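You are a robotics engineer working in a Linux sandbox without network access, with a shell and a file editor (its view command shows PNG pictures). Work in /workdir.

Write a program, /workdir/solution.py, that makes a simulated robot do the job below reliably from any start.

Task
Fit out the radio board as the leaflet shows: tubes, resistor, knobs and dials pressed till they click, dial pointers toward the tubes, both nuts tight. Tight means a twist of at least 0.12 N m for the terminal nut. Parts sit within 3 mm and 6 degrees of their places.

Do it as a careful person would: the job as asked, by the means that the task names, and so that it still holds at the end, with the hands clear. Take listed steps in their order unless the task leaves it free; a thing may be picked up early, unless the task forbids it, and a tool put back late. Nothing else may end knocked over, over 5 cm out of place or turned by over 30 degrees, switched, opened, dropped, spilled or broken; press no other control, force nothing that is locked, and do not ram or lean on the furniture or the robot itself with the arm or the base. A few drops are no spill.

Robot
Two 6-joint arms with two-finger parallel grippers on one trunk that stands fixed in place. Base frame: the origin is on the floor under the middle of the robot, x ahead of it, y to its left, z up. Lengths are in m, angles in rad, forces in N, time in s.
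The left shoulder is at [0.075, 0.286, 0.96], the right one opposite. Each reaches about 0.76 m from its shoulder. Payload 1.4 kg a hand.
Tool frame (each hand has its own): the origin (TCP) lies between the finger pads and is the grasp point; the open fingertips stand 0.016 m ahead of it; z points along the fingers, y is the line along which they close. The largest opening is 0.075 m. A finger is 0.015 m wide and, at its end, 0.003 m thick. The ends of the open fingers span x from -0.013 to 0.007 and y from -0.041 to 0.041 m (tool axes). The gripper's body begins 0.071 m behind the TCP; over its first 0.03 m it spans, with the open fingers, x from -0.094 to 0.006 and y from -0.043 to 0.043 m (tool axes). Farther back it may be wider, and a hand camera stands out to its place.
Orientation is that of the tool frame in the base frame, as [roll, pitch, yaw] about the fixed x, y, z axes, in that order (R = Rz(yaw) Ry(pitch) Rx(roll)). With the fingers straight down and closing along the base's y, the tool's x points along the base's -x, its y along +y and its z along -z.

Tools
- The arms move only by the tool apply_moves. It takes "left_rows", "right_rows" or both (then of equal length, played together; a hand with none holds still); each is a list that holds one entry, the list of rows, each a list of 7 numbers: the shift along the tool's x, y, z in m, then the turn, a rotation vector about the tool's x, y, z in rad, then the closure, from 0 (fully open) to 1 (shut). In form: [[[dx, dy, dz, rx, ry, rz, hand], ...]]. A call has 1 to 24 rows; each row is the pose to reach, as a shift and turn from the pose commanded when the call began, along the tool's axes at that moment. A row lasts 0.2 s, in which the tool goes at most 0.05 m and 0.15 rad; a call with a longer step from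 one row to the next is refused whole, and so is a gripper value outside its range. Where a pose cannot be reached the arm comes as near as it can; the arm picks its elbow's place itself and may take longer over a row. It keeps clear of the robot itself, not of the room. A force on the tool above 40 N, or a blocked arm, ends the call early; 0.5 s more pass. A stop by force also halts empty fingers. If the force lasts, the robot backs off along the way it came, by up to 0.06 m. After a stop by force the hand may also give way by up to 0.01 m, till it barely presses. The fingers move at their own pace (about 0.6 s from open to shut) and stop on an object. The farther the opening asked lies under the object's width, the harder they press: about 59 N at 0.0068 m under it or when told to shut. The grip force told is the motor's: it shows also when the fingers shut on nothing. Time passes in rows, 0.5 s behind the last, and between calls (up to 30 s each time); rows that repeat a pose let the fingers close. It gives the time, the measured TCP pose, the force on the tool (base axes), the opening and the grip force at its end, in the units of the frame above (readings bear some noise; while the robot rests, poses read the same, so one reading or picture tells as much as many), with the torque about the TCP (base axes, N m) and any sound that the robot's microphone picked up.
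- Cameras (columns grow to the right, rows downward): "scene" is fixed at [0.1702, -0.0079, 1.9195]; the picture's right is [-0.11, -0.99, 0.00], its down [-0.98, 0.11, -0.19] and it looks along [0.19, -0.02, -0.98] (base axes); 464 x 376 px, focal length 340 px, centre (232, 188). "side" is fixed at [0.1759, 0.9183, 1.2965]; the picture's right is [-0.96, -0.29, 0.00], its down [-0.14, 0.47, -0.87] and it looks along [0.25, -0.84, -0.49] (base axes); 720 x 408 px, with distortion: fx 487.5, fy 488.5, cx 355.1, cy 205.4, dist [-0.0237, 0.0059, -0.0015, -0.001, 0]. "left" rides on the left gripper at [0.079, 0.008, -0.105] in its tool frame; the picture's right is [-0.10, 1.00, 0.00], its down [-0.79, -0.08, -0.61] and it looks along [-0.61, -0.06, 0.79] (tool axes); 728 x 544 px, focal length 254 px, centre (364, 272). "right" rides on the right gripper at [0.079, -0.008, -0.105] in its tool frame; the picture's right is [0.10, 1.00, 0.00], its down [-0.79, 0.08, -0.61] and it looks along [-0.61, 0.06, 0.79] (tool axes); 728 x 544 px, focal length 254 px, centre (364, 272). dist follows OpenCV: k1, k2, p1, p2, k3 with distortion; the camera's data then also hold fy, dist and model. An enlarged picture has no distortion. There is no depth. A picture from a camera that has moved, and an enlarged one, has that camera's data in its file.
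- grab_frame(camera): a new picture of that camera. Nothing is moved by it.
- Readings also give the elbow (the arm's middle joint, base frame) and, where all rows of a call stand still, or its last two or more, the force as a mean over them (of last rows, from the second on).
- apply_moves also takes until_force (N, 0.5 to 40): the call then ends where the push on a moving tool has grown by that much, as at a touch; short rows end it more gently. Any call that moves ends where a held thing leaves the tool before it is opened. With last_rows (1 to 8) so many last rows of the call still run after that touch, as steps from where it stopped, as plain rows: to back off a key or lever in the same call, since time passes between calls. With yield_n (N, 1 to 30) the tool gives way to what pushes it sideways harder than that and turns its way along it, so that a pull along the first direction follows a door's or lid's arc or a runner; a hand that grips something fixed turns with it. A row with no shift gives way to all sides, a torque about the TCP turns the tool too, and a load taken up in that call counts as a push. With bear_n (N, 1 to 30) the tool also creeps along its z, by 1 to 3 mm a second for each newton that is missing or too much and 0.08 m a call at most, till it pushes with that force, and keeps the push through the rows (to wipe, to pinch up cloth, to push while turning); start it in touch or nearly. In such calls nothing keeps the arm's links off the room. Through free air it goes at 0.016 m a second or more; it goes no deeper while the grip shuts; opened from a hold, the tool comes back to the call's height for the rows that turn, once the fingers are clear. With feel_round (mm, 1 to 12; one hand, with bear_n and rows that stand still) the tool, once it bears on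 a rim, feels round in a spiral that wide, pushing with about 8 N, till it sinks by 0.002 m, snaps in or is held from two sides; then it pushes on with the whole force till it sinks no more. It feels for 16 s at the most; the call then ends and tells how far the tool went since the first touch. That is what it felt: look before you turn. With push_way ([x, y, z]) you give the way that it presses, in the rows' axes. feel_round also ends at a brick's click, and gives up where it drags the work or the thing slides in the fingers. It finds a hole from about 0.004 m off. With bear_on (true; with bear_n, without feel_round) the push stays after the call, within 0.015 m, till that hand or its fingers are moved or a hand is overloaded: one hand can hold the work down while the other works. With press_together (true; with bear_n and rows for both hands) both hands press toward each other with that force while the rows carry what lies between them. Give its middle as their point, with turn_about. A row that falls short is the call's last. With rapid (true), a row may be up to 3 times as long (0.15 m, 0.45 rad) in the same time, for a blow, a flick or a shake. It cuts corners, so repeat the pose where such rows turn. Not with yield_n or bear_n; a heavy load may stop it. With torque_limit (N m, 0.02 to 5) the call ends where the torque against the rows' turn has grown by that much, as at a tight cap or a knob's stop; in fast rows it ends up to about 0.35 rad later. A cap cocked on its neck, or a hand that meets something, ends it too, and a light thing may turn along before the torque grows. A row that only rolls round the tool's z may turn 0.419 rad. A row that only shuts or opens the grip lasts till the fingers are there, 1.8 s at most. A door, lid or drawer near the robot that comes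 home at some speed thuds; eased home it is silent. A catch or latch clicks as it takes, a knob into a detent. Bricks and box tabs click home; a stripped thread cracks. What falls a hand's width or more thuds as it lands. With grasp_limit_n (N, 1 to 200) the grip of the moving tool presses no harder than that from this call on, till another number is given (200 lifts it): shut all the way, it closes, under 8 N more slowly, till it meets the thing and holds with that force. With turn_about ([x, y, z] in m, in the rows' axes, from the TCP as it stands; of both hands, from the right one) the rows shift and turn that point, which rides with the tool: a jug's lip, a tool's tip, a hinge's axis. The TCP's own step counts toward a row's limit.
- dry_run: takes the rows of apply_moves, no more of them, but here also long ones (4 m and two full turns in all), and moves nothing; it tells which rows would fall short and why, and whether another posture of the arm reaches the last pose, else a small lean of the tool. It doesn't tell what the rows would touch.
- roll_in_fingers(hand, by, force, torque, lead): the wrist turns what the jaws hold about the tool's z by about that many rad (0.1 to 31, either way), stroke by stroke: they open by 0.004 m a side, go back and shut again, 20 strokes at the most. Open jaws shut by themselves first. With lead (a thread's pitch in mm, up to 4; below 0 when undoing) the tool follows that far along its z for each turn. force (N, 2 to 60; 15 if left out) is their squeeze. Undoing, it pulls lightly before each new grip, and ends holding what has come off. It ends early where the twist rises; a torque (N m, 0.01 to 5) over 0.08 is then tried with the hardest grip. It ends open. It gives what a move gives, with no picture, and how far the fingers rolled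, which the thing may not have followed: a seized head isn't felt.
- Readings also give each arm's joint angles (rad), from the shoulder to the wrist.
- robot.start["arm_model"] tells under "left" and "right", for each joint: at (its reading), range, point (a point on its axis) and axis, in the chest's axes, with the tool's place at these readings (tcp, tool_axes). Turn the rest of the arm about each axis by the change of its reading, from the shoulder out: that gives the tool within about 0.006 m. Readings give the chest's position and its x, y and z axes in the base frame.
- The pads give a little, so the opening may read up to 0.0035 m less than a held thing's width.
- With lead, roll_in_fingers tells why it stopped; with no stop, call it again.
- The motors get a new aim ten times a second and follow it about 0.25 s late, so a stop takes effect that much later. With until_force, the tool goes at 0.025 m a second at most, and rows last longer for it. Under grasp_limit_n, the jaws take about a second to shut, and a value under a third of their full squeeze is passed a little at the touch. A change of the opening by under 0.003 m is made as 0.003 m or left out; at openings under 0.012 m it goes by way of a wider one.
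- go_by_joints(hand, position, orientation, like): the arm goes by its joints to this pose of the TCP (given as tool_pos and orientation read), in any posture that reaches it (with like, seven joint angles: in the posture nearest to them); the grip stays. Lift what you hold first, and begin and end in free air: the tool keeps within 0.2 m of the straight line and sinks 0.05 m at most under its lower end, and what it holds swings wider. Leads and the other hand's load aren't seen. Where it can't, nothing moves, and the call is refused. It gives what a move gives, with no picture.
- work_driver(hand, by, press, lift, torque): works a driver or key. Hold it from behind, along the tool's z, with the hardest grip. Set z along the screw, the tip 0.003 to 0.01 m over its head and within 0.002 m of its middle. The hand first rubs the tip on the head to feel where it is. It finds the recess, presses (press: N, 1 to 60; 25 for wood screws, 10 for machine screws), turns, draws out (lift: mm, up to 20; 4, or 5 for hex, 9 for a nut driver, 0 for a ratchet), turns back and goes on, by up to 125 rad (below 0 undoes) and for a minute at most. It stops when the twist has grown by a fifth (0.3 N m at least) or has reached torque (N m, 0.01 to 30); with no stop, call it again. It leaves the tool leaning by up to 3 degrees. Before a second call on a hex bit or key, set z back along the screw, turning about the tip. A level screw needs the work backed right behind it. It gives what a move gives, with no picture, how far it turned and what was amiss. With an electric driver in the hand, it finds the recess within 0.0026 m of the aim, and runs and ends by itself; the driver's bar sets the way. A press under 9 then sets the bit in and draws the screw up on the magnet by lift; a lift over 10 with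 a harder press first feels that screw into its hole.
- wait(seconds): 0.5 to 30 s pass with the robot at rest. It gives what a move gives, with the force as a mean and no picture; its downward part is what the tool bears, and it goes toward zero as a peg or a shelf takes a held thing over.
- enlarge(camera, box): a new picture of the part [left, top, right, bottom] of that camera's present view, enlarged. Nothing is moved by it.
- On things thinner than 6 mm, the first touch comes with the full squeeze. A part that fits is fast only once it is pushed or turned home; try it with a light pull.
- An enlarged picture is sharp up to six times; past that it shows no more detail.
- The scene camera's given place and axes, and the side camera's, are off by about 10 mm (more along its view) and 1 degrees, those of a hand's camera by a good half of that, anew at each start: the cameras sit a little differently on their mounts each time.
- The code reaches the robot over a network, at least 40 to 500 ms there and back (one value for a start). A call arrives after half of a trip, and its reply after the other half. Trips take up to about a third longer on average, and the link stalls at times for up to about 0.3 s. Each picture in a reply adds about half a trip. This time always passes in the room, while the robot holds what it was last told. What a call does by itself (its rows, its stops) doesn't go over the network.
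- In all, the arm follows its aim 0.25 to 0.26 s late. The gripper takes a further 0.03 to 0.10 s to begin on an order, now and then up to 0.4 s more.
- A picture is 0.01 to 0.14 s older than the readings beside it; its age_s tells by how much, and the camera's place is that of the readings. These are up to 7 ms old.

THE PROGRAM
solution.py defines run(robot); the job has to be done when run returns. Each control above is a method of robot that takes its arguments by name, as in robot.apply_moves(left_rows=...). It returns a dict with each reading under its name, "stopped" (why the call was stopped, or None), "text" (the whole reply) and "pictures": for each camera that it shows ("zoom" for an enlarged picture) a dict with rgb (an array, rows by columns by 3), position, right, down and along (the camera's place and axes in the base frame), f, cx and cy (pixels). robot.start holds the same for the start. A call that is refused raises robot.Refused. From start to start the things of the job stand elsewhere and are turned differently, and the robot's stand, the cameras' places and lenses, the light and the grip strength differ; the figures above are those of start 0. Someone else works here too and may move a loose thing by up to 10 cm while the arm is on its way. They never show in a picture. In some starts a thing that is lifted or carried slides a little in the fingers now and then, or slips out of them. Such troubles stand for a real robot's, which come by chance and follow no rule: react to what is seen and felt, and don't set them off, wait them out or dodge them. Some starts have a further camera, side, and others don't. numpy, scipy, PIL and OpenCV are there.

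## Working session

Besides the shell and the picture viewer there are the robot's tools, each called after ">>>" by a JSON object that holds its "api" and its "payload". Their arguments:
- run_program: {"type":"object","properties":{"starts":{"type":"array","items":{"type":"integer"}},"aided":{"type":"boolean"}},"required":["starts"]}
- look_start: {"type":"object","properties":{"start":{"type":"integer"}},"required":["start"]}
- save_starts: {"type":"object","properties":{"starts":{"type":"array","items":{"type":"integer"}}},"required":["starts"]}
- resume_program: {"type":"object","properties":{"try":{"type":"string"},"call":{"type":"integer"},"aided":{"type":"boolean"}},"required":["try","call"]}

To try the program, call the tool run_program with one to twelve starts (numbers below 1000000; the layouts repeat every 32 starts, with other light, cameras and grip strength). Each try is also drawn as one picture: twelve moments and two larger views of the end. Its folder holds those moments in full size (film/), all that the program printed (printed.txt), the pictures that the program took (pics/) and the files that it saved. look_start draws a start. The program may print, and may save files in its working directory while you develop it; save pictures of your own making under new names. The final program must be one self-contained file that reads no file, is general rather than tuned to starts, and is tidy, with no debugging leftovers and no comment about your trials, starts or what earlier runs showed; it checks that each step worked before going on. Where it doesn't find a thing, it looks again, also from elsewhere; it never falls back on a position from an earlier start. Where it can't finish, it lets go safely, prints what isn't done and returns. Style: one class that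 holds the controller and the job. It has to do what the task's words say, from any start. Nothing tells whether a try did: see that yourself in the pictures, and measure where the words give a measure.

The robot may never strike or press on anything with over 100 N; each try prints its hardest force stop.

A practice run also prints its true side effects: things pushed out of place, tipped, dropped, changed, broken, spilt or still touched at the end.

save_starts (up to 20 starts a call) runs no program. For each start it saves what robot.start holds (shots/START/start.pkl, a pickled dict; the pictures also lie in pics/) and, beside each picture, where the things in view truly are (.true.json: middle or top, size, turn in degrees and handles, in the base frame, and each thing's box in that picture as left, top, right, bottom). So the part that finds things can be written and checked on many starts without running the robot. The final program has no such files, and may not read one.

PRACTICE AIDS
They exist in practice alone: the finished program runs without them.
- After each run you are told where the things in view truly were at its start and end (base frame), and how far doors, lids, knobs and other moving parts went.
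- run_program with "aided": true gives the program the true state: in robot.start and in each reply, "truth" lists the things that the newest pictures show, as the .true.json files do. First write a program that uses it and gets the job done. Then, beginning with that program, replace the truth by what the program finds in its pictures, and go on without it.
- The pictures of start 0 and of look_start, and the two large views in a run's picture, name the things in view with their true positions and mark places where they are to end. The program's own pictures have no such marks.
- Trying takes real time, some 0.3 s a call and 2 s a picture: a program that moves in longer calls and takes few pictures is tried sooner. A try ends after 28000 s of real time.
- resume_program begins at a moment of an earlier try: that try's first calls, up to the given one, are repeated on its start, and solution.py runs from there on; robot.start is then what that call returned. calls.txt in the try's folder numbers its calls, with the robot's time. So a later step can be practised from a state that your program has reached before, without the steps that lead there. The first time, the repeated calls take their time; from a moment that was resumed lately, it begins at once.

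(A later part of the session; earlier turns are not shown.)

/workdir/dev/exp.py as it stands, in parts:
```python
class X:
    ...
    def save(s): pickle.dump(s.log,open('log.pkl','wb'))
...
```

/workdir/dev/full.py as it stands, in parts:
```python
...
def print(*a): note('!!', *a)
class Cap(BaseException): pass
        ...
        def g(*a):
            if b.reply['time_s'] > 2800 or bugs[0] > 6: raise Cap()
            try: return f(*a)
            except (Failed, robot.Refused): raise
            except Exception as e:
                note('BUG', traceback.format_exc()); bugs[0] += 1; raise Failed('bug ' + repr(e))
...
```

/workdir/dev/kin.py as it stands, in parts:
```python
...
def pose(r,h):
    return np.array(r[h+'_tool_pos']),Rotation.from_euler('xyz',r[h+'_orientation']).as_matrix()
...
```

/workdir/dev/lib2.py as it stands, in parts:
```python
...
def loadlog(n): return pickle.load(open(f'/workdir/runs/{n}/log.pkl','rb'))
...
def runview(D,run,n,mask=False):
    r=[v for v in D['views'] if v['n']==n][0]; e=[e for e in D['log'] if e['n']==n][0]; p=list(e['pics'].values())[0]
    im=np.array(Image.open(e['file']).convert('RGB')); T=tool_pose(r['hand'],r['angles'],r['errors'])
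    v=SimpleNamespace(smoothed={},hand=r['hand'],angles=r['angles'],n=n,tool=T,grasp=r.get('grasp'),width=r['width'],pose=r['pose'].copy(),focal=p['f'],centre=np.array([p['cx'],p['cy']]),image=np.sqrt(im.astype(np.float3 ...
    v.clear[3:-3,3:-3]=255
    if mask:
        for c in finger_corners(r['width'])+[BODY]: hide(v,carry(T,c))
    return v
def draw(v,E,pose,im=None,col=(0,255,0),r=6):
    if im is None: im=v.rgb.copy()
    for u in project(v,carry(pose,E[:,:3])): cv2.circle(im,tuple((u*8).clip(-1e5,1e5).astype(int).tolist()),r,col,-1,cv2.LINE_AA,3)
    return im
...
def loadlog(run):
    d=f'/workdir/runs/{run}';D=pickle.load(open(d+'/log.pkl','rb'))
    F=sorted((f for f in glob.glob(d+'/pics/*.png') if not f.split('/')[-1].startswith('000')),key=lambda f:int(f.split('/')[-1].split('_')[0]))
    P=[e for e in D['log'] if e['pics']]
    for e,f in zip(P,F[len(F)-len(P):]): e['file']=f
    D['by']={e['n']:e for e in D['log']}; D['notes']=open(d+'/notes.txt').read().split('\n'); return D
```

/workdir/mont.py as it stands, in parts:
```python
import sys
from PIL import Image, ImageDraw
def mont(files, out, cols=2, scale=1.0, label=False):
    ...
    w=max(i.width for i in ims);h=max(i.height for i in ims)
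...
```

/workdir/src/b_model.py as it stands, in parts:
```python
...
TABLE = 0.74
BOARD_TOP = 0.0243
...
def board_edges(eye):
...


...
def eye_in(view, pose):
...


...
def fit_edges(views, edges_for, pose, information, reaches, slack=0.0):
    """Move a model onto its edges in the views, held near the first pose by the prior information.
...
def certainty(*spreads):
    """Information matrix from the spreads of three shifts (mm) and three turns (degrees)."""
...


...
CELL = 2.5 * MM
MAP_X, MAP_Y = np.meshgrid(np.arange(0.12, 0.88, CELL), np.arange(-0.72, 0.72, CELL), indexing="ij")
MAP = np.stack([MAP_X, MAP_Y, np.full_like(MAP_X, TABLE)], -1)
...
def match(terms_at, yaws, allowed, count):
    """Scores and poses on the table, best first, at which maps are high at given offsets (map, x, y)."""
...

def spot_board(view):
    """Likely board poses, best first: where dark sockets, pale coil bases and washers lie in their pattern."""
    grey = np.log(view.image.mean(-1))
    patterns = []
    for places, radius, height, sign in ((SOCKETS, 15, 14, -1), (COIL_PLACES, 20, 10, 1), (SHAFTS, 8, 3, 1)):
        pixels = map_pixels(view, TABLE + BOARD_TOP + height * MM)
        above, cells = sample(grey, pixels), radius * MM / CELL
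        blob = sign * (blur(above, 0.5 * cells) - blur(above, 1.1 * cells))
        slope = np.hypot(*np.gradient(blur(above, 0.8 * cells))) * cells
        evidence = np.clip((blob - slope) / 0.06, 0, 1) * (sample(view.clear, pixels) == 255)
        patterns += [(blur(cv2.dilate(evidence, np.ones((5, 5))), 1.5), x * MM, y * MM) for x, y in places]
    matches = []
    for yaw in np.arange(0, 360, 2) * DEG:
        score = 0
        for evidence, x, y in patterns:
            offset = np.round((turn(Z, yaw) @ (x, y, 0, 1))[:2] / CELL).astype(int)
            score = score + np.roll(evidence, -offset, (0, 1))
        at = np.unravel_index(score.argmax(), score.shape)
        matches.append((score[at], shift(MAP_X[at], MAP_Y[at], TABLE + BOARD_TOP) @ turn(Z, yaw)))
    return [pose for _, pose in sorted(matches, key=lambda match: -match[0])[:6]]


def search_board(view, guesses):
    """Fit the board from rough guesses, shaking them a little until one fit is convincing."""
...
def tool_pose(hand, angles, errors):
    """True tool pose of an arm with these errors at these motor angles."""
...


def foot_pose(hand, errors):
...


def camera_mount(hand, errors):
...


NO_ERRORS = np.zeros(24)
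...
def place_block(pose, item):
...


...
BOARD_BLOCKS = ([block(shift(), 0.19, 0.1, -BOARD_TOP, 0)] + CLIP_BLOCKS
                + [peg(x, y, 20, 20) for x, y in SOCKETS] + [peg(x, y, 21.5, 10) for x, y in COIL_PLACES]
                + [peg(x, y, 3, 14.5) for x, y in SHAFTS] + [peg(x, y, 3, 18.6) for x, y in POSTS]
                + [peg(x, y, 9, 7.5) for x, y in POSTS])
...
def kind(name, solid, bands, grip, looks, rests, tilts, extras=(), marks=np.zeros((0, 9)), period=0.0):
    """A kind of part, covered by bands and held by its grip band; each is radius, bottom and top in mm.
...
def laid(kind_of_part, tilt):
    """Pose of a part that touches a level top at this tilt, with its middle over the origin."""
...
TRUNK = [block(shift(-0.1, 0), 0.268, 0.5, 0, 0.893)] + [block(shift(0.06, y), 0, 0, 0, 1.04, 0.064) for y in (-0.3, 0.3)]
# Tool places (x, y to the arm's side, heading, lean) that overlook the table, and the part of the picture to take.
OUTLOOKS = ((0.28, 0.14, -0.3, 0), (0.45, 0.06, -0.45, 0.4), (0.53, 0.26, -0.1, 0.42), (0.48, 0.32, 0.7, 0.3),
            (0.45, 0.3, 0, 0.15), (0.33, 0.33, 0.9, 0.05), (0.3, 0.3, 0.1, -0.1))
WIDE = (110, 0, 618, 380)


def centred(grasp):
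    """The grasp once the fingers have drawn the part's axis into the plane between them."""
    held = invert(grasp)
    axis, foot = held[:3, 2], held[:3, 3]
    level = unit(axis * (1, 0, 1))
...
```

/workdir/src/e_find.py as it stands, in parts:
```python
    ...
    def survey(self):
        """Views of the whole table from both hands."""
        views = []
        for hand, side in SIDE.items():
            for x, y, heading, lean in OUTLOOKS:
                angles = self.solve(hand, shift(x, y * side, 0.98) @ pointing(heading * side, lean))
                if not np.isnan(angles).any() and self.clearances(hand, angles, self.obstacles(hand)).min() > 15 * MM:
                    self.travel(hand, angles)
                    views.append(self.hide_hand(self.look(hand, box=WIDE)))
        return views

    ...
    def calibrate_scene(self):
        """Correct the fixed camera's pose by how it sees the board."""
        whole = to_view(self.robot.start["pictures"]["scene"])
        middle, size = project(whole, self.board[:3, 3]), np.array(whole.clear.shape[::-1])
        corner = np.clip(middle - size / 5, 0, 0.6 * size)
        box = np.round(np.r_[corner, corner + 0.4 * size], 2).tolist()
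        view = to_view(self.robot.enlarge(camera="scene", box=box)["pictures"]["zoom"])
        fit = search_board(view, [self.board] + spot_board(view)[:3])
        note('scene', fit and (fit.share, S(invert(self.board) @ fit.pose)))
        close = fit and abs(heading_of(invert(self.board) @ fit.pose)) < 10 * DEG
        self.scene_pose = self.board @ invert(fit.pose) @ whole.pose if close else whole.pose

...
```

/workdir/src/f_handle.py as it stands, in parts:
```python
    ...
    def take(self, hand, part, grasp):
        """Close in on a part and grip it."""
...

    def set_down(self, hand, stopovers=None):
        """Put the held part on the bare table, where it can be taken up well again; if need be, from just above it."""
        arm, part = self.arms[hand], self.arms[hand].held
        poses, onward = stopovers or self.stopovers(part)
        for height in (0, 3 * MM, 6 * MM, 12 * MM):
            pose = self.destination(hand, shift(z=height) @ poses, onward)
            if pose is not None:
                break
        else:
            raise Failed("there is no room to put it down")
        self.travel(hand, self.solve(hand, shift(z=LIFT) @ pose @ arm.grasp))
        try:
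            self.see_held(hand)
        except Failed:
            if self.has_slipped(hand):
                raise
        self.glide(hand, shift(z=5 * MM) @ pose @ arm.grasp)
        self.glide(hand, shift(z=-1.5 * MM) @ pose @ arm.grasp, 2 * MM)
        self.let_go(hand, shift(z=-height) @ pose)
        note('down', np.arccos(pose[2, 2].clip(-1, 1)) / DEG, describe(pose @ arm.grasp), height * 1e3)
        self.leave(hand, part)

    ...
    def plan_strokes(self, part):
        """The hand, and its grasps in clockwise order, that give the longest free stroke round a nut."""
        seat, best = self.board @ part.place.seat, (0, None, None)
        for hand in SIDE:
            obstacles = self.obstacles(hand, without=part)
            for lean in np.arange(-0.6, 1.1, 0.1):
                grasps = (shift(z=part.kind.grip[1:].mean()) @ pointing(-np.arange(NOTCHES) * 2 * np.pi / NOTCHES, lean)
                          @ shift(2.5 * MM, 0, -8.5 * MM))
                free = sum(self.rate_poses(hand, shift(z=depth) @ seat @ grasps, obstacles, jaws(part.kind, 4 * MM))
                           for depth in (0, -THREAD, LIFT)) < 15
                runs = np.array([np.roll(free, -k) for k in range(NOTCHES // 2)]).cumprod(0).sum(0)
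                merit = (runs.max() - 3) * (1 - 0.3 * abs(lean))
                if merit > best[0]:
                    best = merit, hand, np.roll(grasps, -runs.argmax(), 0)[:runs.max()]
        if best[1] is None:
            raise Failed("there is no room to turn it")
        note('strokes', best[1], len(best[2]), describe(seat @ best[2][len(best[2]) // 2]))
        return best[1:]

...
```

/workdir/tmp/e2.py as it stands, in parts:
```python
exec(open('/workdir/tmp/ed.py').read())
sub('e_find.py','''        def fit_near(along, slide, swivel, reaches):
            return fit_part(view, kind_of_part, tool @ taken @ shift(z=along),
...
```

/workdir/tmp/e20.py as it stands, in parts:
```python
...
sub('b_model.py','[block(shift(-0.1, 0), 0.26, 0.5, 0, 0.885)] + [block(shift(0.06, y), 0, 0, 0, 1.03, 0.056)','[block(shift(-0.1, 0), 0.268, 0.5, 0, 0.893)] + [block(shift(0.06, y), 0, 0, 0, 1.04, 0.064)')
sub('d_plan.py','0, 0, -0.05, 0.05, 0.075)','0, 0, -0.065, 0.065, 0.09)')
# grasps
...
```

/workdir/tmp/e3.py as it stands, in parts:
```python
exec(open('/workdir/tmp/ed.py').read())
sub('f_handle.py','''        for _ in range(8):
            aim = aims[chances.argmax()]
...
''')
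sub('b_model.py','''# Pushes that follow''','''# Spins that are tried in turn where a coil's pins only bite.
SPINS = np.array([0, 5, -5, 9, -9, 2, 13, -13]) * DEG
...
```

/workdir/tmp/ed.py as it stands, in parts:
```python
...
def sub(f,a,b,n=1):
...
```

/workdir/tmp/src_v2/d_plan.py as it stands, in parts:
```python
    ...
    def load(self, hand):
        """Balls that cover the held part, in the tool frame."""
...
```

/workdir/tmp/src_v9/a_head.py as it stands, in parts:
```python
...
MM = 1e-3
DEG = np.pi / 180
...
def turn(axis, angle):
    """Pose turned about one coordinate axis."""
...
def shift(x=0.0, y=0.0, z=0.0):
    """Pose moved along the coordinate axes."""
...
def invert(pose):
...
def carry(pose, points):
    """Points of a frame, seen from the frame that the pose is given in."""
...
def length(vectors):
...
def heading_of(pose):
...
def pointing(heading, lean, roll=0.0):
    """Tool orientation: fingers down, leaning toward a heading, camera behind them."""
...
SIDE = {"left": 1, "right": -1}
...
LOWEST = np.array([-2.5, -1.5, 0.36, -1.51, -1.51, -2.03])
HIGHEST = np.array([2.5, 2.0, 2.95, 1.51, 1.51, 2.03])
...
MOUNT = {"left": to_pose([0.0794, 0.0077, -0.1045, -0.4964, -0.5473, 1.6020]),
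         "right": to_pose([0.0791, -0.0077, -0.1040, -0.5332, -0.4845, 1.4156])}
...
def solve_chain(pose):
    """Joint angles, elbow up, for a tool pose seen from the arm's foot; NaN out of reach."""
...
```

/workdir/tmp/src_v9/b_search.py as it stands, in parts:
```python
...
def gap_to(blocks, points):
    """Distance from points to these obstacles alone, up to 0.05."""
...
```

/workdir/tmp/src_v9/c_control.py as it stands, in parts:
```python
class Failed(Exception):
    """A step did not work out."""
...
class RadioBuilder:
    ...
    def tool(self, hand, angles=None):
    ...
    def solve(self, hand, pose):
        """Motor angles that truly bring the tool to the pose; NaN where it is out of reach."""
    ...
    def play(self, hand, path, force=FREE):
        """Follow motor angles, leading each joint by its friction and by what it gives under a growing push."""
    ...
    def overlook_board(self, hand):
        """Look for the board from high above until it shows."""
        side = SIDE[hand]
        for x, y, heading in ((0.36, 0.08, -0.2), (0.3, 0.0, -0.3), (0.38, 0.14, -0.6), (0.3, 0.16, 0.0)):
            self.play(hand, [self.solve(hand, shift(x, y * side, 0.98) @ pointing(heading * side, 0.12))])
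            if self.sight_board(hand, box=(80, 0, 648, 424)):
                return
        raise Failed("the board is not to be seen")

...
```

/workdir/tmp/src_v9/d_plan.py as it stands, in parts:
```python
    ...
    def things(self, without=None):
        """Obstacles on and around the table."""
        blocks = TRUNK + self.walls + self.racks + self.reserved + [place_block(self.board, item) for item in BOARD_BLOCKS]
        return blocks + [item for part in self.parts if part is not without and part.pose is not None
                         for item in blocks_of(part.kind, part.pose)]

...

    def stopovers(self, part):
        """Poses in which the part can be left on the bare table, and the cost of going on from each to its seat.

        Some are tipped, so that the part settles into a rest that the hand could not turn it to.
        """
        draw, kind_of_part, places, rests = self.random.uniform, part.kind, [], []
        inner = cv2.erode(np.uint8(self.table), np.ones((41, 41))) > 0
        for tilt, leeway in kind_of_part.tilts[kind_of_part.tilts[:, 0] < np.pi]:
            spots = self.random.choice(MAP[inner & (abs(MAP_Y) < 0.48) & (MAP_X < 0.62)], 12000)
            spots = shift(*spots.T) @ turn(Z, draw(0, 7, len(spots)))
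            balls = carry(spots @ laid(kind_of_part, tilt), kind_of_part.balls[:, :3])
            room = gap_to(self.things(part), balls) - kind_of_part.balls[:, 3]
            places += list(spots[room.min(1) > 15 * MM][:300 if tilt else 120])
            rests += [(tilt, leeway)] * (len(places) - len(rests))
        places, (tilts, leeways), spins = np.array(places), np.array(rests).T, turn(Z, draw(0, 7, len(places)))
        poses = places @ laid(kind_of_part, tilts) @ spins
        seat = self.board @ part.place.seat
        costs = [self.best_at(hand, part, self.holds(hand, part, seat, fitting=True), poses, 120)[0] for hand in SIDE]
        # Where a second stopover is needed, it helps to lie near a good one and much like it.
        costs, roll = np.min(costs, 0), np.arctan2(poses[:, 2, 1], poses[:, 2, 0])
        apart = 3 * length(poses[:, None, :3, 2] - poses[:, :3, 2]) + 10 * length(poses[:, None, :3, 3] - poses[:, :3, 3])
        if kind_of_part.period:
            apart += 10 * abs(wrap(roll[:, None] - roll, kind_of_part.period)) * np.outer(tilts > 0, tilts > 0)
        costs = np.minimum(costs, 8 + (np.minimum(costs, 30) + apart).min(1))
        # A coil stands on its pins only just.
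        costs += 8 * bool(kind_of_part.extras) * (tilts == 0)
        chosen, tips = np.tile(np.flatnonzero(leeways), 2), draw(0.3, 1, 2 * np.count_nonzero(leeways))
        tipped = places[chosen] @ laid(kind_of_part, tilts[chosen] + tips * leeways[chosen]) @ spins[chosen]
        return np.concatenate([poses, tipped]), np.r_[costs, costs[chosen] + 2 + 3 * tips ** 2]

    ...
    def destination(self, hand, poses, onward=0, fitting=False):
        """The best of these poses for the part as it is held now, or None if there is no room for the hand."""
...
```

View /workdir/tmp/m.png

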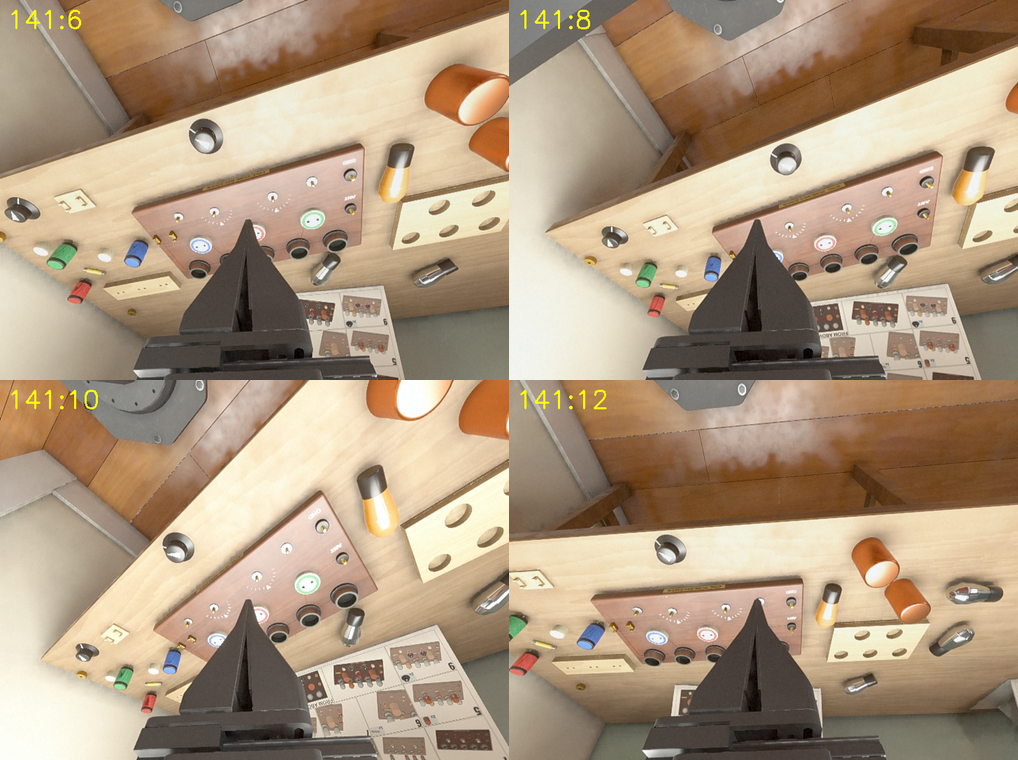

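```bash
cd /workdir && ls shots | tr '\n' ' '; cat > tmp/x2.py <<'E'
exec(open('/workdir/dev/lib2.py').read())
for d in sorted(glob.glob('/workdir/shots/*'),key=lambda d:int(d.split('/')[-1])):
    f=glob.glob(d+'/**/*scene*.true.json',recursive=True)
    if not f: continue
    t=json.load(open(f[0])); 
    t=t if isinstance(t,list) else t.get('things',t)
    for x in t:
        if 'board' in x['name'] and 'lead' not in x['name']: print(d.split('/')[-1],{k:v for k,v in x.items() if k in('middle','top','turn','turned','turn_deg')},end='; '); break
print()
run='034_start141'; D=loadlog(run); ims=[]
for n in (6,8,10,12):
    v=runview(D,run,n,True); G=spot_board(v); print(n,[np.r_[g[:2,3]*1e3,heading_of(g)/DEG].round() for g in G[:4]])
    fits=[fit_edges([v], board_edges, g, certainty(15, 15, 15, 3, 3, 3),(9, 7, 5, 4, 3, 2, 1.5, 1)) for g in G[:3]]; print([(round(f.share,2),round(f.count)) for f in fits])
    ims.append(draw(v,board_edges(eye_in(v,G[0])),G[0]))
Image.fromarray(np.vstack([np.hstack(ims[:2]),np.hstack(ims[2:])])).save('/workdir/tmp/m.png')
E
python tmp/x2.py
```

```text
0 1 10 100 101 102 103 104 105 106 107 108 109 11 110 111 112 113 114 115 12 13 14 15 16 17 18 19 2 3 4 5 6 64 65 66 67 68 69 7 70 71 72 73 74 75 76 77 78 79 8 80 81 82 83 9 96 97 98 99 0 {}; 1 {}; 2 {}; 3 {}; 4 {}; 5 {}; 6 {}; 7 {}; 8 {}; 9 {}; 10 {}; 11 {}; 12 {}; 13 {}; 14 {}; 15 {}; 16 {}; 17 {}; 18 {}; 19 {}; 64 {}; 65 {}; 66 {}; 67 {}; 68 {}; 69 {}; 70 {}; 71 {}; 72 {}; 73 {}; 74 {}; 75 {}; 76 {}; 77 {}; 78 {}; 79 {}; 80 {}; 81 {}; 82 {}; 83 {}; 96 {}; 97 {}; 98 {}; 99 {}; 100 {}; 101 {}; 102 {}; 103 {}; 104 {}; 105 {}; 106 {}; 107 {}; 108 {}; 109 {}; 110 {}; 111 {}; 112 {}; 113 {}; 114 {}; 115 {}; 
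6 [array([378.,  90.,  90.]), array([375.,  87.,  88.]), array([383., 157.,  86.]), array([530.,  30., -90.])]
[(np.float64(0.07), 77), (np.float64(0.07), 75), (np.float64(0.07), 69)]
8 [array([788., 147.,  84.]), array([785., 145.,  86.]), array([790., 147.,  82.]), array([785., 142.,  88.])]
[(np.float64(0.14), 143), (np.float64(0.14), 143), (np.float64(0.15), 153)]
10 [array([785., 145.,  82.]), array([783., 152.,  76.]), array([783., 150.,  78.]), array([785., 147.,  80.])]
[(np.float64(0.13), 124), (np.float64(0.13), 129), (np.float64(0.14), 131)]
12 [array([585., 410.,  86.]), array([580., 425.,  90.]), array([583., 412.,  88.]), array([ 513., -158.,  -98.])]
[(np.float64(0.1), 105), (np.float64(0.12), 124), (np.float64(0.11), 111)]
```

View /workdir/tmp/m.png

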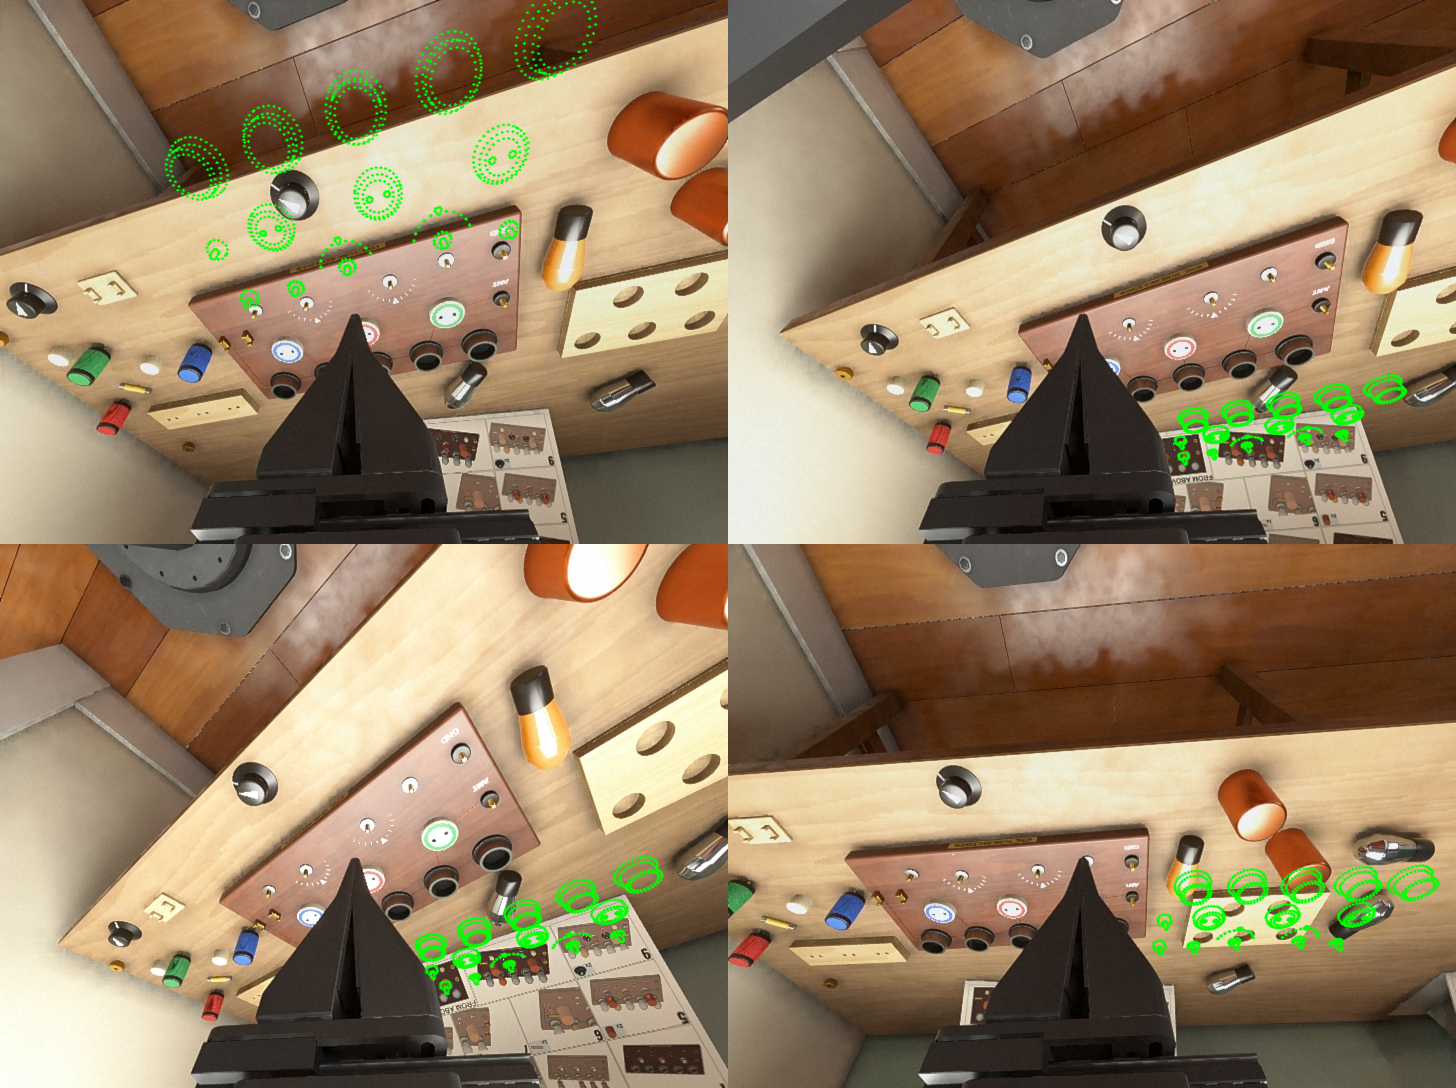

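```bash
cd /workdir && python - <<'E'
import json,glob
for k in range(20):
    f=glob.glob(f'/workdir/shots/{k}/**/*scene*.true.json',recursive=True)[0]; t=json.load(open(f)); t=t if isinstance(t,list) else t.get('things',t)
    for x in t:
        if 'board' in x['name']: 
            print(k,{a:b for a,b in x.items() if a not in('box','name','size','handles')}); break
E
ls -d runs/0{2,3}*_start* | sed 's/runs\///' | tr '\n' ' '
```

```text
0 {'centre': [0.435, -0.05, 0.762], 'yaw': -90.0, 'tilt': 0, 'foot_top_z': [0.74, 0.784]}
1 {'centre': [0.471, -0.017, 0.762], 'yaw': -92.0, 'tilt': 0, 'foot_top_z': [0.74, 0.784]}
2 {'centre': [0.454, -0.053, 0.762], 'yaw': -90.0, 'tilt': 0, 'foot_top_z': [0.74, 0.784]}
3 {'centre': [0.387, 0.015, 0.762], 'yaw': -90.0, 'tilt': 0, 'foot_top_z': [0.74, 0.784]}
4 {'centre': [0.46, 0.048, 0.762], 'yaw': -80.0, 'tilt': 0, 'foot_top_z': [0.74, 0.784]}
5 {'centre': [0.317, -0.054, 0.762], 'yaw': 97.0, 'tilt': 0, 'foot_top_z': [0.74, 0.784]}
6 {'centre': [0.395, -0.006, 0.762], 'yaw': -91.0, 'tilt': 0, 'foot_top_z': [0.74, 0.784]}
7 {'centre': [0.403, -0.031, 0.762], 'yaw': -90.0, 'tilt': 0, 'foot_top_z': [0.74, 0.784]}
8 {'centre': [0.485, 0.05, 0.762], 'yaw': -90.0, 'tilt': 0, 'foot_top_z': [0.74, 0.784]}
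9 {'centre': [0.435, -0.05, 0.762], 'yaw': -90.0, 'tilt': 0, 'foot_top_z': [0.74, 0.784]}
10 {'centre': [0.481, -0.045, 0.762], 'yaw': -94.0, 'tilt': 0, 'foot_top_z': [0.74, 0.784]}
11 {'centre': [0.376, -0.024, 0.762], 'yaw': 91.0, 'tilt': 0, 'foot_top_z': [0.74, 0.784]}
12 {'centre': [0.485, -0.05, 0.762], 'yaw': -90.0, 'tilt': 0, 'foot_top_z': [0.74, 0.784]}
13 {'centre': [0.534, 0.033, 0.762], 'yaw': -89.0, 'tilt': 0, 'foot_top_z': [0.74, 0.784]}
14 {'centre': [0.528, 0.069, 0.762], 'yaw': -88.0, 'tilt': 0, 'foot_top_z': [0.74, 0.784]}
15 {'centre': [0.385, -0.15, 0.762], 'yaw': -90.0, 'tilt': 0, 'foot_top_z': [0.74, 0.784]}
16 {'centre': [0.311, 0.008, 0.762], 'yaw': -92.0, 'tilt': 0, 'foot_top_z': [0.74, 0.784]}
17 {'centre': [0.385, 0.05, 0.762], 'yaw': -90.0, 'tilt': 0, 'foot_top_z': [0.74, 0.784]}
18 {'centre': [0.435, 0.0, 0.762], 'yaw': -90.0, 'tilt': 0, 'foot_top_z': [0.74, 0.784]}
19 {'centre': [0.479, -0.007, 0.762], 'yaw': -91.0, 'tilt': 0, 'foot_top_z': [0.74, 0.784]}
020_start0 021_start0 022_start0 023_start0 024_start0 025_start0 025_start6 025_start7 025_start9 026_start4 026_start9 027_start1 027_start10 027_start11 027_start12 027_start13 027_start14 027_start16 027_start19 027_start2 027_start3 027_start5 027_start8 028_start32 028_start33 028_start34 028_start35 028_start36 028_start37 028_start40 028_start42 028_start43 028_start45 028_start46 028_start48 031_start64 031_start67 031_start69 031_start70 031_start71 031_start72 031_start75 031_start77 031_start79 031_start80 031_start81 031_start82 032_start32 032_start33 033_start100 033_start101 033_start103 033_start104 033_start107 033_start109 033_start111 033_start112 033_start113 033_start97 033_start98 033_start99 034_start128 034_start131 034_start134 034_start137 034_start138 034_start139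 034_start140 034_start141 034_start142 034_start144 034_start146 034_start147 
```

```bash
cd /workdir && cat > tmp/e4.py <<'E'
exec(open('/workdir/tmp/ed.py').read())
sub('b_model.py','''    matches = []
    for yaw in np.arange(0, 360, 2) * DEG:
        score = 0
        for evidence, x, y in patterns:
            offset = np.round((turn(Z, yaw) @ (x, y, 0, 1))[:2] / CELL).astype(int)
            score = score + np.roll(evidence, -offset, (0, 1))
        at = np.unravel_index(score.argmax(), score.shape)
        matches.append((score[at], shift(MAP_X[at], MAP_Y[at], TABLE + BOARD_TOP) @ turn(Z, yaw)))
    return [pose for _, pose in sorted(matches, key=lambda match: -match[0])[:6]]
''','''    in_reach = (MAP_X < 0.68) & (abs(MAP_Y) < 0.35)
    return [shift(z=BOARD_TOP) @ pose for _, pose in match(lambda _: patterns, np.arange(0, 360, 2) * DEG, in_reach, 4)]
''')
sub('c_control.py','spot_board(view)[:3]','spot_board(view)')
sub('e_find.py','spot_board(view)[:3]','spot_board(view)')
E
python tmp/e4.py; cat > tmp/x3.py <<'E'
exec(open('/workdir/dev/lib2.py').read())
import time
for run in sys.argv[1:]:
    D=loadlog(run); 
    if not D['board']: continue
    x,y,yaw=D['board'][0]; B=shift(x,y,TABLE+BOARD_TOP)@turn(Z,yaw); out=[]
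    first={h:[v for v in D['views'] if v['hand']==h][0] for h in SIDE}
    wide=[v for v in D['views'] if D['by'][v['n']]['kw'].get('box')==list(WIDE)][:14]
    for r in [first['left'],first['right']]+wide:
        v=runview(D,run,r['n'],True); E=D['arms'][v.hand].errors
        cal=tool_pose(v.hand,v.angles,E)@camera_mount(v.hand,E); v.pose=tool_pose(v.hand,v.angles,NO_ERRORS)@MOUNT[v.hand]
        T=v.pose@invert(cal)@B; G=spot_board(v)
        ok=[k for k,g in enumerate(G) if length((g-T)[:2,3])<.045 and abs(heading_of(invert(g)@T))<8*DEG]
        t=v.tool[:3,3]; key=min(range(7),key=lambda k:np.hypot(OUTLOOKS[k][0]-t[0],OUTLOOKS[k][1]-abs(t[1])))
        out.append(('F' if len(out)<2 else str(key))+':'+(str(ok[0]) if ok else '-'))
    print(run[-3:],'%.2f %.2f'%(x,y),*out,flush=True)
E
R=$(ls -d runs/03[134]_start* | sed 's/runs\///'); (OMP_NUM_THREADS=1 python tmp/x3.py $(echo "$R" | sed -n '1~2p') > tmp/o1 2>&1 &  OMP_NUM_THREADS=1 python tmp/x3.py $(echo "$R" | sed -n '2~2p') > tmp/o2 2>&1; wait); cat tmp/o1 tmp/o2 | sort -k2
```

```text
101 0.31 -0.05 F:0 F:0 0:0 1:- 2:- 3:- 4:- 5:- 6:- 0:0 1:- 2:- 3:- 4:- 5:- 6:-
t69 0.31 -0.05 F:0 F:0 0:0 1:- 2:- 3:- 4:- 5:- 6:- 0:0 1:- 2:- 3:- 4:- 5:- 6:0
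144 0.31 0.01 F:0 F:0 0:0 1:- 2:- 3:- 4:- 5:- 6:- 0:0 1:- 2:- 3:- 4:- 5:- 6:-
112 0.31 0.01 F:0 F:0 0:0 1:- 2:- 3:- 4:- 5:- 6:3 0:0 1:- 2:- 3:- 4:- 5:- 6:-
t80 0.31 0.01 F:0 F:0 0:0 1:- 2:- 3:- 4:- 5:- 6:3 0:0 1:- 2:- 3:- 4:- 5:- 6:-
139 0.36 -0.02 F:0 F:0 0:0 1:- 2:- 3:- 4:- 5:- 6:- 0:1 1:- 2:- 3:- 4:- 5:- 6:0
107 0.36 -0.03 F:0 F:0 0:- 1:- 2:- 3:- 4:- 5:- 6:- 0:0 1:- 2:- 3:- 4:- 5:- 6:1
t75 0.36 -0.03 F:0 F:0 0:0 1:- 2:- 3:- 4:- 5:- 6:- 0:0 1:- 2:- 3:- 4:- 5:- 6:0
113 0.37 0.05 F:0 F:0 0:0 1:- 2:- 3:- 4:- 5:- 6:0 0:0 1:- 2:- 3:- 4:- 5:- 6:-
t81 0.37 0.05 F:0 F:0 0:0 1:- 2:- 3:- 4:- 5:- 6:0 0:0 1:1 2:- 3:- 4:- 5:- 6:3
t71 0.39 -0.03 F:0 F:0 0:0 1:0 2:- 3:- 4:- 5:- 6:0 0:0 1:- 2:- 3:- 4:- 5:- 6:0
103 0.39 -0.03 F:0 F:0 0:0 1:1 2:- 3:- 4:- 5:- 6:2 0:0 1:0 2:- 3:- 4:- 5:- 6:0
111 0.39 -0.15 F:0 F:0 0:0 1:- 2:- 3:- 4:- 5:- 6:- 0:- 1:- 2:- 3:- 4:- 5:- 6:0
t79 0.39 -0.15 F:0 F:0 0:0 1:3 2:- 3:- 4:- 5:- 6:- 0:0 1:- 2:- 3:- 4:0 5:1 6:0
t99 0.39 0.02 F:0 F:0 0:0 1:- 2:- 3:- 4:- 5:- 6:0 0:0 1:0 2:- 3:- 4:- 5:- 6:1
131 0.39 0.02 F:0 F:0 0:0 1:2 2:- 3:- 4:- 5:- 6:0 0:0 1:0 2:- 3:- 4:- 5:- 6:1
t67 0.39 0.02 F:0 F:0 0:0 1:3 2:- 3:- 4:- 5:- 6:0 0:0 1:1 2:- 3:- 4:- 5:- 6:2
t70 0.40 -0.01 F:0 F:0 0:0 1:0 2:- 3:- 4:- 5:- 6:0 0:0 1:- 2:- 3:- 4:- 5:- 6:0
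134 0.40 -0.01 F:0 F:0 0:0 1:0 2:- 3:- 4:- 5:- 6:0 0:0 1:2 2:- 3:- 4:- 5:- 6:0
146 0.42 -0.00 F:0 F:0 0:0 1:0 2:- 3:- 4:- 5:- 6:0 0:0 1:0 2:- 3:- 4:- 5:- 6:0
t82 0.42 0.00 F:0 F:0 0:1 1:0 2:- 3:- 4:- 5:- 6:0 0:0 1:0 2:- 3:- 4:- 5:- 6:0
t64 0.43 -0.05 F:0 F:0 0:0 1:0 2:- 3:- 4:- 5:- 6:1 0:0 1:0 2:- 3:- 4:0 5:- 6:0
128 0.43 -0.05 F:0 F:0 0:1 1:0 2:- 3:- 4:- 5:- 6:- 0:0 1:0 2:- 3:- 4:- 5:- 6:0
137 0.44 -0.05 F:0 F:0 0:0 1:0 2:- 3:- 4:- 5:- 6:0 0:2 1:0 2:- 3:- 4:0 5:- 6:0
t98 0.46 -0.06 F:0 F:0 0:2 1:0 2:- 3:- 4:- 5:- 6:0 0:- 1:0 2:- 3:- 4:0 5:- 6:0
100 0.46 0.05 F:0 F:0 0:- 1:0 2:- 3:- 4:0 5:- 6:0 0:- 1:0 2:- 3:- 4:- 5:- 6:-
t97 0.48 -0.02 F:0 F:0 0:- 1:0 2:- 3:- 4:- 5:- 6:2 0:- 1:0 2:- 3:- 4:3 5:- 6:0
138 0.48 -0.04 F:0 F:0 0:- 1:0 2:- 3:- 4:- 5:- 6:0 0:- 1:0 2:- 3:- 4:0 5:- 6:0
140 0.48 -0.06 F:0 F:0 0:- 1:0 2:- 3:- 4:- 5:- 6:0 0:- 1:0 2:- 3:- 4:0 5:- 6:0
147 0.49 -0.01 F:0 F:0 0:- 1:0 2:- 3:- 4:- 5:- 6:1 0:- 1:0 2:- 3:- 4:0 5:- 6:0
104 0.50 0.05 F:0 F:0 0:- 1:0 2:- 3:- 4:0 5:- 6:0 0:- 1:0 2:- 3:- 4:- 5:- 6:0
t72 0.50 0.05 F:0 F:0 0:- 1:0 2:- 3:- 4:0 5:- 6:0 0:- 1:0 2:- 3:- 4:- 5:- 6:0
142 0.53 0.07 F:0 F:0 0:- 1:0 2:0 3:- 4:0 5:- 6:0 0:- 1:0 2:- 3:- 4:- 5:- 6:0
t77 0.54 0.03 F:0 F:0 0:- 1:0 2:- 3:- 4:0 5:- 6:0 0:- 1:0 2:- 3:- 4:0 5:- 6:0
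109 0.54 0.03 F:0 F:0 0:- 1:0 2:0 3:- 4:0 5:- 6:0 0:- 1:0 2:- 3:- 4:- 5:- 6:0
```

```bash
cd /workdir && cat > tmp/e5.py <<'E'
exec(open('/workdir/tmp/ed.py').read())
sub('c_control.py','''        for x, y, heading in ((0.36, 0.08, -0.2), (0.3, 0.0, -0.3), (0.38, 0.14, -0.6), (0.3, 0.16, 0.0)):
            self.play(hand, [self.solve(hand, shift(x, y * side, 0.98) @ pointing(heading * side, 0.12))])
''','''        for outlook in BOARD_OUTLOOKS:
            self.play(hand, [self.solve(hand, outlook_pose(hand, *outlook))])
''')
sub('c_control.py','''        side = SIDE[hand]
        for outlook''','''        for outlook in''' [:-3])
sub('e_find.py','''        for hand, side in SIDE.items():
            for x, y, heading, lean in OUTLOOKS:
                angles = self.solve(hand, shift(x, y * side, 0.98) @ pointing(heading * side, lean))
''','''        for hand in SIDE:
            for outlook in OUTLOOKS:
                angles = self.solve(hand, outlook_pose(hand, *outlook))
''')
sub('b_model.py','''# Tool places (x, y to the arm's side, heading, lean) that overlook the table, and the part of the picture to take.
''','''# Tool places (x, y to the arm's side, heading, lean) that overlook the table's middle and all of it.
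BOARD_OUTLOOKS = ((0.36, 0.08, -0.2, 0.12), (0.45, 0.06, -0.45, 0.4), (0.45, 0.16, -0.3, 0.3), (0.28, 0.14, -0.3, 0),
                  (0.42, 0, -0.5, 0.25), (0.3, 0, -0.3, 0.12), (0.36, -0.06, -0.7, 0.15), (0.3, 0.22, 0, 0))
''')
sub('b_model.py','''WIDE = (110, 0, 618, 380)

''','''WIDE = (110, 0, 618, 380)


def outlook_pose(hand, x, y, heading, lean):
    return shift(x, y * SIDE[hand], 0.98) @ pointing(heading * SIDE[hand], lean)

''')
sub('d_plan.py','''        blocks = TRUNK + self.walls + self.racks + self.reserved + [place_block(self.board, item) for item in BOARD_BLOCKS]
''','''        blocks = TRUNK + self.walls + self.racks + self.reserved
        blocks += [place_block(self.board, item) for item in BOARD_BLOCKS if self.board_history]
''')
sub('d_plan.py','''    def stopovers(self, part):''','''    def bare_places(self, part, tilt, count):
        """Up to so many places on the table, turned anyhow, that have room for the part at this tilt."""
        inner = cv2.erode(np.uint8(self.table), np.ones((41, 41))) > 0
        spots = self.random.choice(MAP[inner & (abs(MAP_Y) < 0.48) & (MAP_X < 0.62)], 40 * count)
        places = shift(*spots.T) @ turn(Z, self.random.uniform(0, 7, len(spots)))
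        room = gap_to(self.things(part), carry(places @ laid(part.kind, tilt), part.kind.balls[:, :3])) - part.kind.balls[:, 3]
        return places[room.min(1) > 15 * MM][:count]

    def stopovers(self, part):''')
sub('d_plan.py','''        inner = cv2.erode(np.uint8(self.table), np.ones((41, 41))) > 0
        for tilt, leeway in kind_of_part.tilts[kind_of_part.tilts[:, 0] < np.pi]:
            spots = self.random.choice(MAP[inner & (abs(MAP_Y) < 0.48) & (MAP_X < 0.62)], 12000)
            spots = shift(*spots.T) @ turn(Z, draw(0, 7, len(spots)))
            balls = carry(spots @ laid(kind_of_part, tilt), kind_of_part.balls[:, :3])
            room = gap_to(self.things(part), balls) - kind_of_part.balls[:, 3]
            places += list(spots[room.min(1) > 15 * MM][:300 if tilt else 120])
''','''        for tilt, leeway in kind_of_part.tilts[kind_of_part.tilts[:, 0] < np.pi]:
            places += list(self.bare_places(part, tilt, 300 if tilt else 120))
''')
sub('f_handle.py','''    def set_down(self, hand, stopovers=None):
        """Put the held part on the bare table, where it can be taken up well again; if need be, from just above it."""
        arm, part = self.arms[hand], self.arms[hand].held
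        poses, onward = stopovers or self.stopovers(part)
        for height in (0, 3 * MM, 6 * MM, 12 * MM):
            pose = self.destination(hand, shift(z=height) @ poses, onward)
            if pose is not None:
                break
        else:
            raise Failed("there is no room to put it down")
''','''    def landing(self, hand, stopovers):
        """A pose to leave the held part in and its height over the table; as a last resort, at any tilt."""
        part = self.arms[hand].held
        anyhow = np.vstack([self.bare_places(part, tilt, 60) @ laid(part.kind, tilt) for tilt in np.arange(0, 181, 15) * DEG])
        anyhow = anyhow @ turn(Z, self.random.uniform(0, 7, len(anyhow)))
        for (poses, onward), heights in ((stopovers, (0, 3, 6, 12)), ((anyhow, 0), (0, 8, 16, 30))):
            for height in np.multiply(heights, MM):
                pose = self.destination(hand, shift(z=height) @ poses, onward)
                if pose is not None:
                    return pose, height
        raise Failed("there is no room to put it down")

    def set_down(self, hand, stopovers=None):
        """Put the held part on the bare table, where it can be taken up well again."""
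        arm, part = self.arms[hand], self.arms[hand].held
        pose, height = self.landing(hand, stopovers or self.stopovers(part))
''')
E
python tmp/e5.py; sed -n '/def overlook_board/,/raise/p' src/c_control.py; cat > tmp/x4.py <<'E'
exec(open('/workdir/dev/lib2.py').read())
for h in SIDE:
    for o in BOARD_OUTLOOKS:
        q=solve_chain(invert(foot_pose(h,NO_ERRORS))@outlook_pose(h,*o)); print(h,o,q.round(2),np.minimum(q-LOWEST,HIGHEST-q).min().round(2))
run='034_start141'; D=loadlog(run)
for n in (6,8,10,12):
    v=runview(D,run,n,True); G=spot_board(v); f=search_board(v,G); print(n,[np.r_[g[:2,3]*1e3,heading_of(g)/DEG].round() for g in G[:4]],f and (f.share,f.count))
E
python tmp/x4.py; python dev/nts.py 034_start131 0 400 'held|board|align|  see|press|probe|sight|cpu' | cut -c1-200 | head -70
```

```text
    def overlook_board(self, hand):
        """Look for the board from high above until it shows."""
        for outlook in BOARD_OUTLOOKS:
            self.play(hand, [self.solve(hand, outlook_pose(hand, *outlook))])
            if self.sight_board(hand, box=(80, 0, 648, 424)):
                return
        raise Failed("the board is not to be seen")
left (0.36, 0.08, -0.2, 0.12) [-0.61  0.45  1.26  1.32 -0.05 -0.4 ] 0.19
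left (0.45, 0.06, -0.45, 0.4) [-0.56  0.54  1.15  1.06 -0.04 -0.1 ] 0.45
left (0.45, 0.16, -0.3, 0.3) [-0.35  0.45  1.27  1.13 -0.01 -0.04] 0.38
left (0.28, 0.14, -0.3, 0) [-0.58  0.16  1.65  1.33 -0.   -0.28] 0.18
left (0.42, 0, -0.5, 0.25) [-0.69  0.83  0.63  1.43 -0.05 -0.19] 0.08
left (0.3, 0, -0.3, 0.12) [-0.86  0.5   1.18  1.36 -0.06 -0.56] 0.15
left (0.36, -0.06, -0.7, 0.15) [-0.87   nan   nan   nan -0.03 -0.17] nan
left (0.3, 0.22, 0, 0) [-0.27  0.09  1.74  1.32 -0.   -0.27] 0.19
right (0.36, 0.08, -0.2, 0.12) [0.61 0.45 1.26 1.32 0.05 0.4 ] 0.19
right (0.45, 0.06, -0.45, 0.4) [0.56 0.54 1.15 1.06 0.04 0.1 ] 0.45
right (0.45, 0.16, -0.3, 0.3) [0.35 0.45 1.27 1.13 0.01 0.04] 0.38
right (0.28, 0.14, -0.3, 0) [0.58 0.16 1.65 1.33 0.   0.28] 0.18
right (0.42, 0, -0.5, 0.25) [0.69 0.83 0.63 1.43 0.05 0.19] 0.08
right (0.3, 0, -0.3, 0.12) [0.86 0.5  1.18 1.36 0.06 0.56] 0.15
right (0.36, -0.06, -0.7, 0.15) [0.87  nan  nan  nan 0.03 0.17] nan
right (0.3, 0.22, 0, 0) [0.27 0.09 1.74 1.32 0.   0.27] 0.19
6 [array([378.,  90.,  90.]), array([383., 157.,  86.]), array([380., 115.,  90.]), array([530.,  30., -90.])] (np.float64(0.6683122247779869), np.float64(505.9123541569361))
8 [array([358.,  55., -90.]), array([530.,  25., -92.]), array([358.,  25., -90.]), array([585., 227., -30.])] (np.float64(0.664360692785889), np.float64(491.62691266155787))
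10 [array([360.,  67., -90.]), array([528.,  32., -90.]), array([460.,  62.,  44.]), array([545., 240., -98.])] (np.float64(0.6749353166438989), np.float64(431.95860265209535))
12 [array([ 513., -158.,  -98.]), array([525.,  35., -90.]), array([580., 340.,  90.]), array([350.,  70., -92.])] (np.float64(0.640349065000863), np.float64(432.2356188755825))
41 scene (0.82 [-14.6 -0.9 19.9 -0.6 0.6 0.0])
70 found green coil ([284.7 -438.7 768.0])
70 found red coil ([501.0 -463.3 768.0])
70 found blue coil ([346.2 -458.3 768.0])
70 found amber tube ([563.6 167.6 758.2])
70 found can ([307.0 327.1 772.7] [233.4 183.5 772.8])
70 found dial ([399.5 -316.9 751.9] [624.1 -284.0 751.9])
70 found silvered tube ([584.3 411.8 758.0] [302.1 470.8 758.1] [201.5 316.3 790.0] [284.7 659.7 758.2])
70 found knob ([433.3 -439.3 749.8] [636.5 -394.0 749.8])
70 found nut ([587.3 -200.5 746.5] [319.6 -291.7 746.5])
70 found resistor ([570.4 -395.6 745.0])
73 watch ()
73 == 0 (silvered tube) t 164.70
75 examine left (0.82 0.41) 1.00 [-0.0 1.0 0.0] 1.00
75 plan l:(2095 0.14) r:(0 99.00) direct (0.31 left)
75 grasp left lean 26 to 66 cam -22 tilt 12
89 gripped 36.90
91 destination 0.04
91 insert lean 63 to -70 cam 63 tilt -0
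112 examine left (0.89) 1.00 [-0.1 -0.8 -1.0] 1.00
112 watch ()
112 == 1 (silvered tube) t 225.30
114 examine left (0.73 0.48) 1.00 [2.5 -0.2 -0.2] 1.00
114 plan l:(1940 0.05) r:(0 99.00) direct (inf left)
114 detour (1.17 left) 0.00
114 grasp left lean 7 to -160 cam -7 tilt 0
126 gripped 36.60
128 destination 0.87
135 down 86.00 lean 20 to -33 cam -7 tilt -19 0.00
137 examine left (0.75 0.39) 1.00 [-3.1 0.0 -0.3] 1.00
137 plan l:(1939 0.21) r:(0 99.00) direct (0.36 left)
137 grasp left lean 24 to 67 cam -23 tilt 4
152 gripped 36.70
154 destination 0.17
154 insert lean 63 to 20 cam 63 tilt -0
174 watch ()
174 == 2 (silvered tube) t 318.30
176 examine left (0.39) 1.00 [-7.0 3.6 -0.0] 1.00
178 examine left (0.40) 1.00 [-1.4 2.4 0.0] 1.00
180 watch ()
180 arrivals ()
186 identify [201.5 316.3 740.0] 0.45 ([192.0 309.9 789.7] 0.35)
193 identify [192.0 309.9 789.7] 0.43 ([223.5 308.4 759.8] 86.05)
200 identify [223.5 308.4 759.8] 0.42 ([203.6 309.8 785.9] 0.14)
206 found silvered tube ([198.6 310.8 758.0])
208 examine left (0.71 0.43) 1.00 [-0.1 0.5 -0.5] 1.00
208 plan l:(0 99.00) r:(0 99.00) direct (inf left)
208 detour (inf left) 0.00
208 drag inf left lean 56 to 120 cam 0 tilt 56 [47.2 -58.5 0.0]
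208 drag inf left lean 52 to 5 cam 52 tilt 0 [-35.5 -24.9 0.0]
208 plan l:(1152 0.41) r:(0 99.00) direct (0.43 left)
210 examine left (0.86) 1.00 [-0.3 -2.5 -0.6] 1.00
210 plan l:(1232 0.00) r:(0 99.00) direct (inf)
210 detour (0.10 left) 0.07
210 grasp left lean 11 to -53 cam 11 tilt 0
220 gripped 47.50
222 destination 0.08
229 down 0.00 lean 11 to 4 cam 11 tilt 0 0.00
233 examine left (0.72 0.42) 1.00 [-0.8 0.4 -0.3] 0.99
233 plan l:(1234 0.43) r:(0 99.00) direct (0.46 left)
233 grasp left lean 33 to -171 cam -33 tilt 1
245 gripped 36.70
247 destination 0.01
247 insert lean 53 to 25 cam 53 tilt 1
265 watch ()
265 == 3 (silvered tube) t 528.50
267 examine left (0.00 0.34) 1.00 [12.8 1.1 -0.1] -0.99
269 examine left (0.39 0.37) 1.00 [0.7 0.2 -0.0] 1.00
271 watch ()
271 arrivals ([300.0 600.0 740.0] [380.0 100.0 740.0])
```

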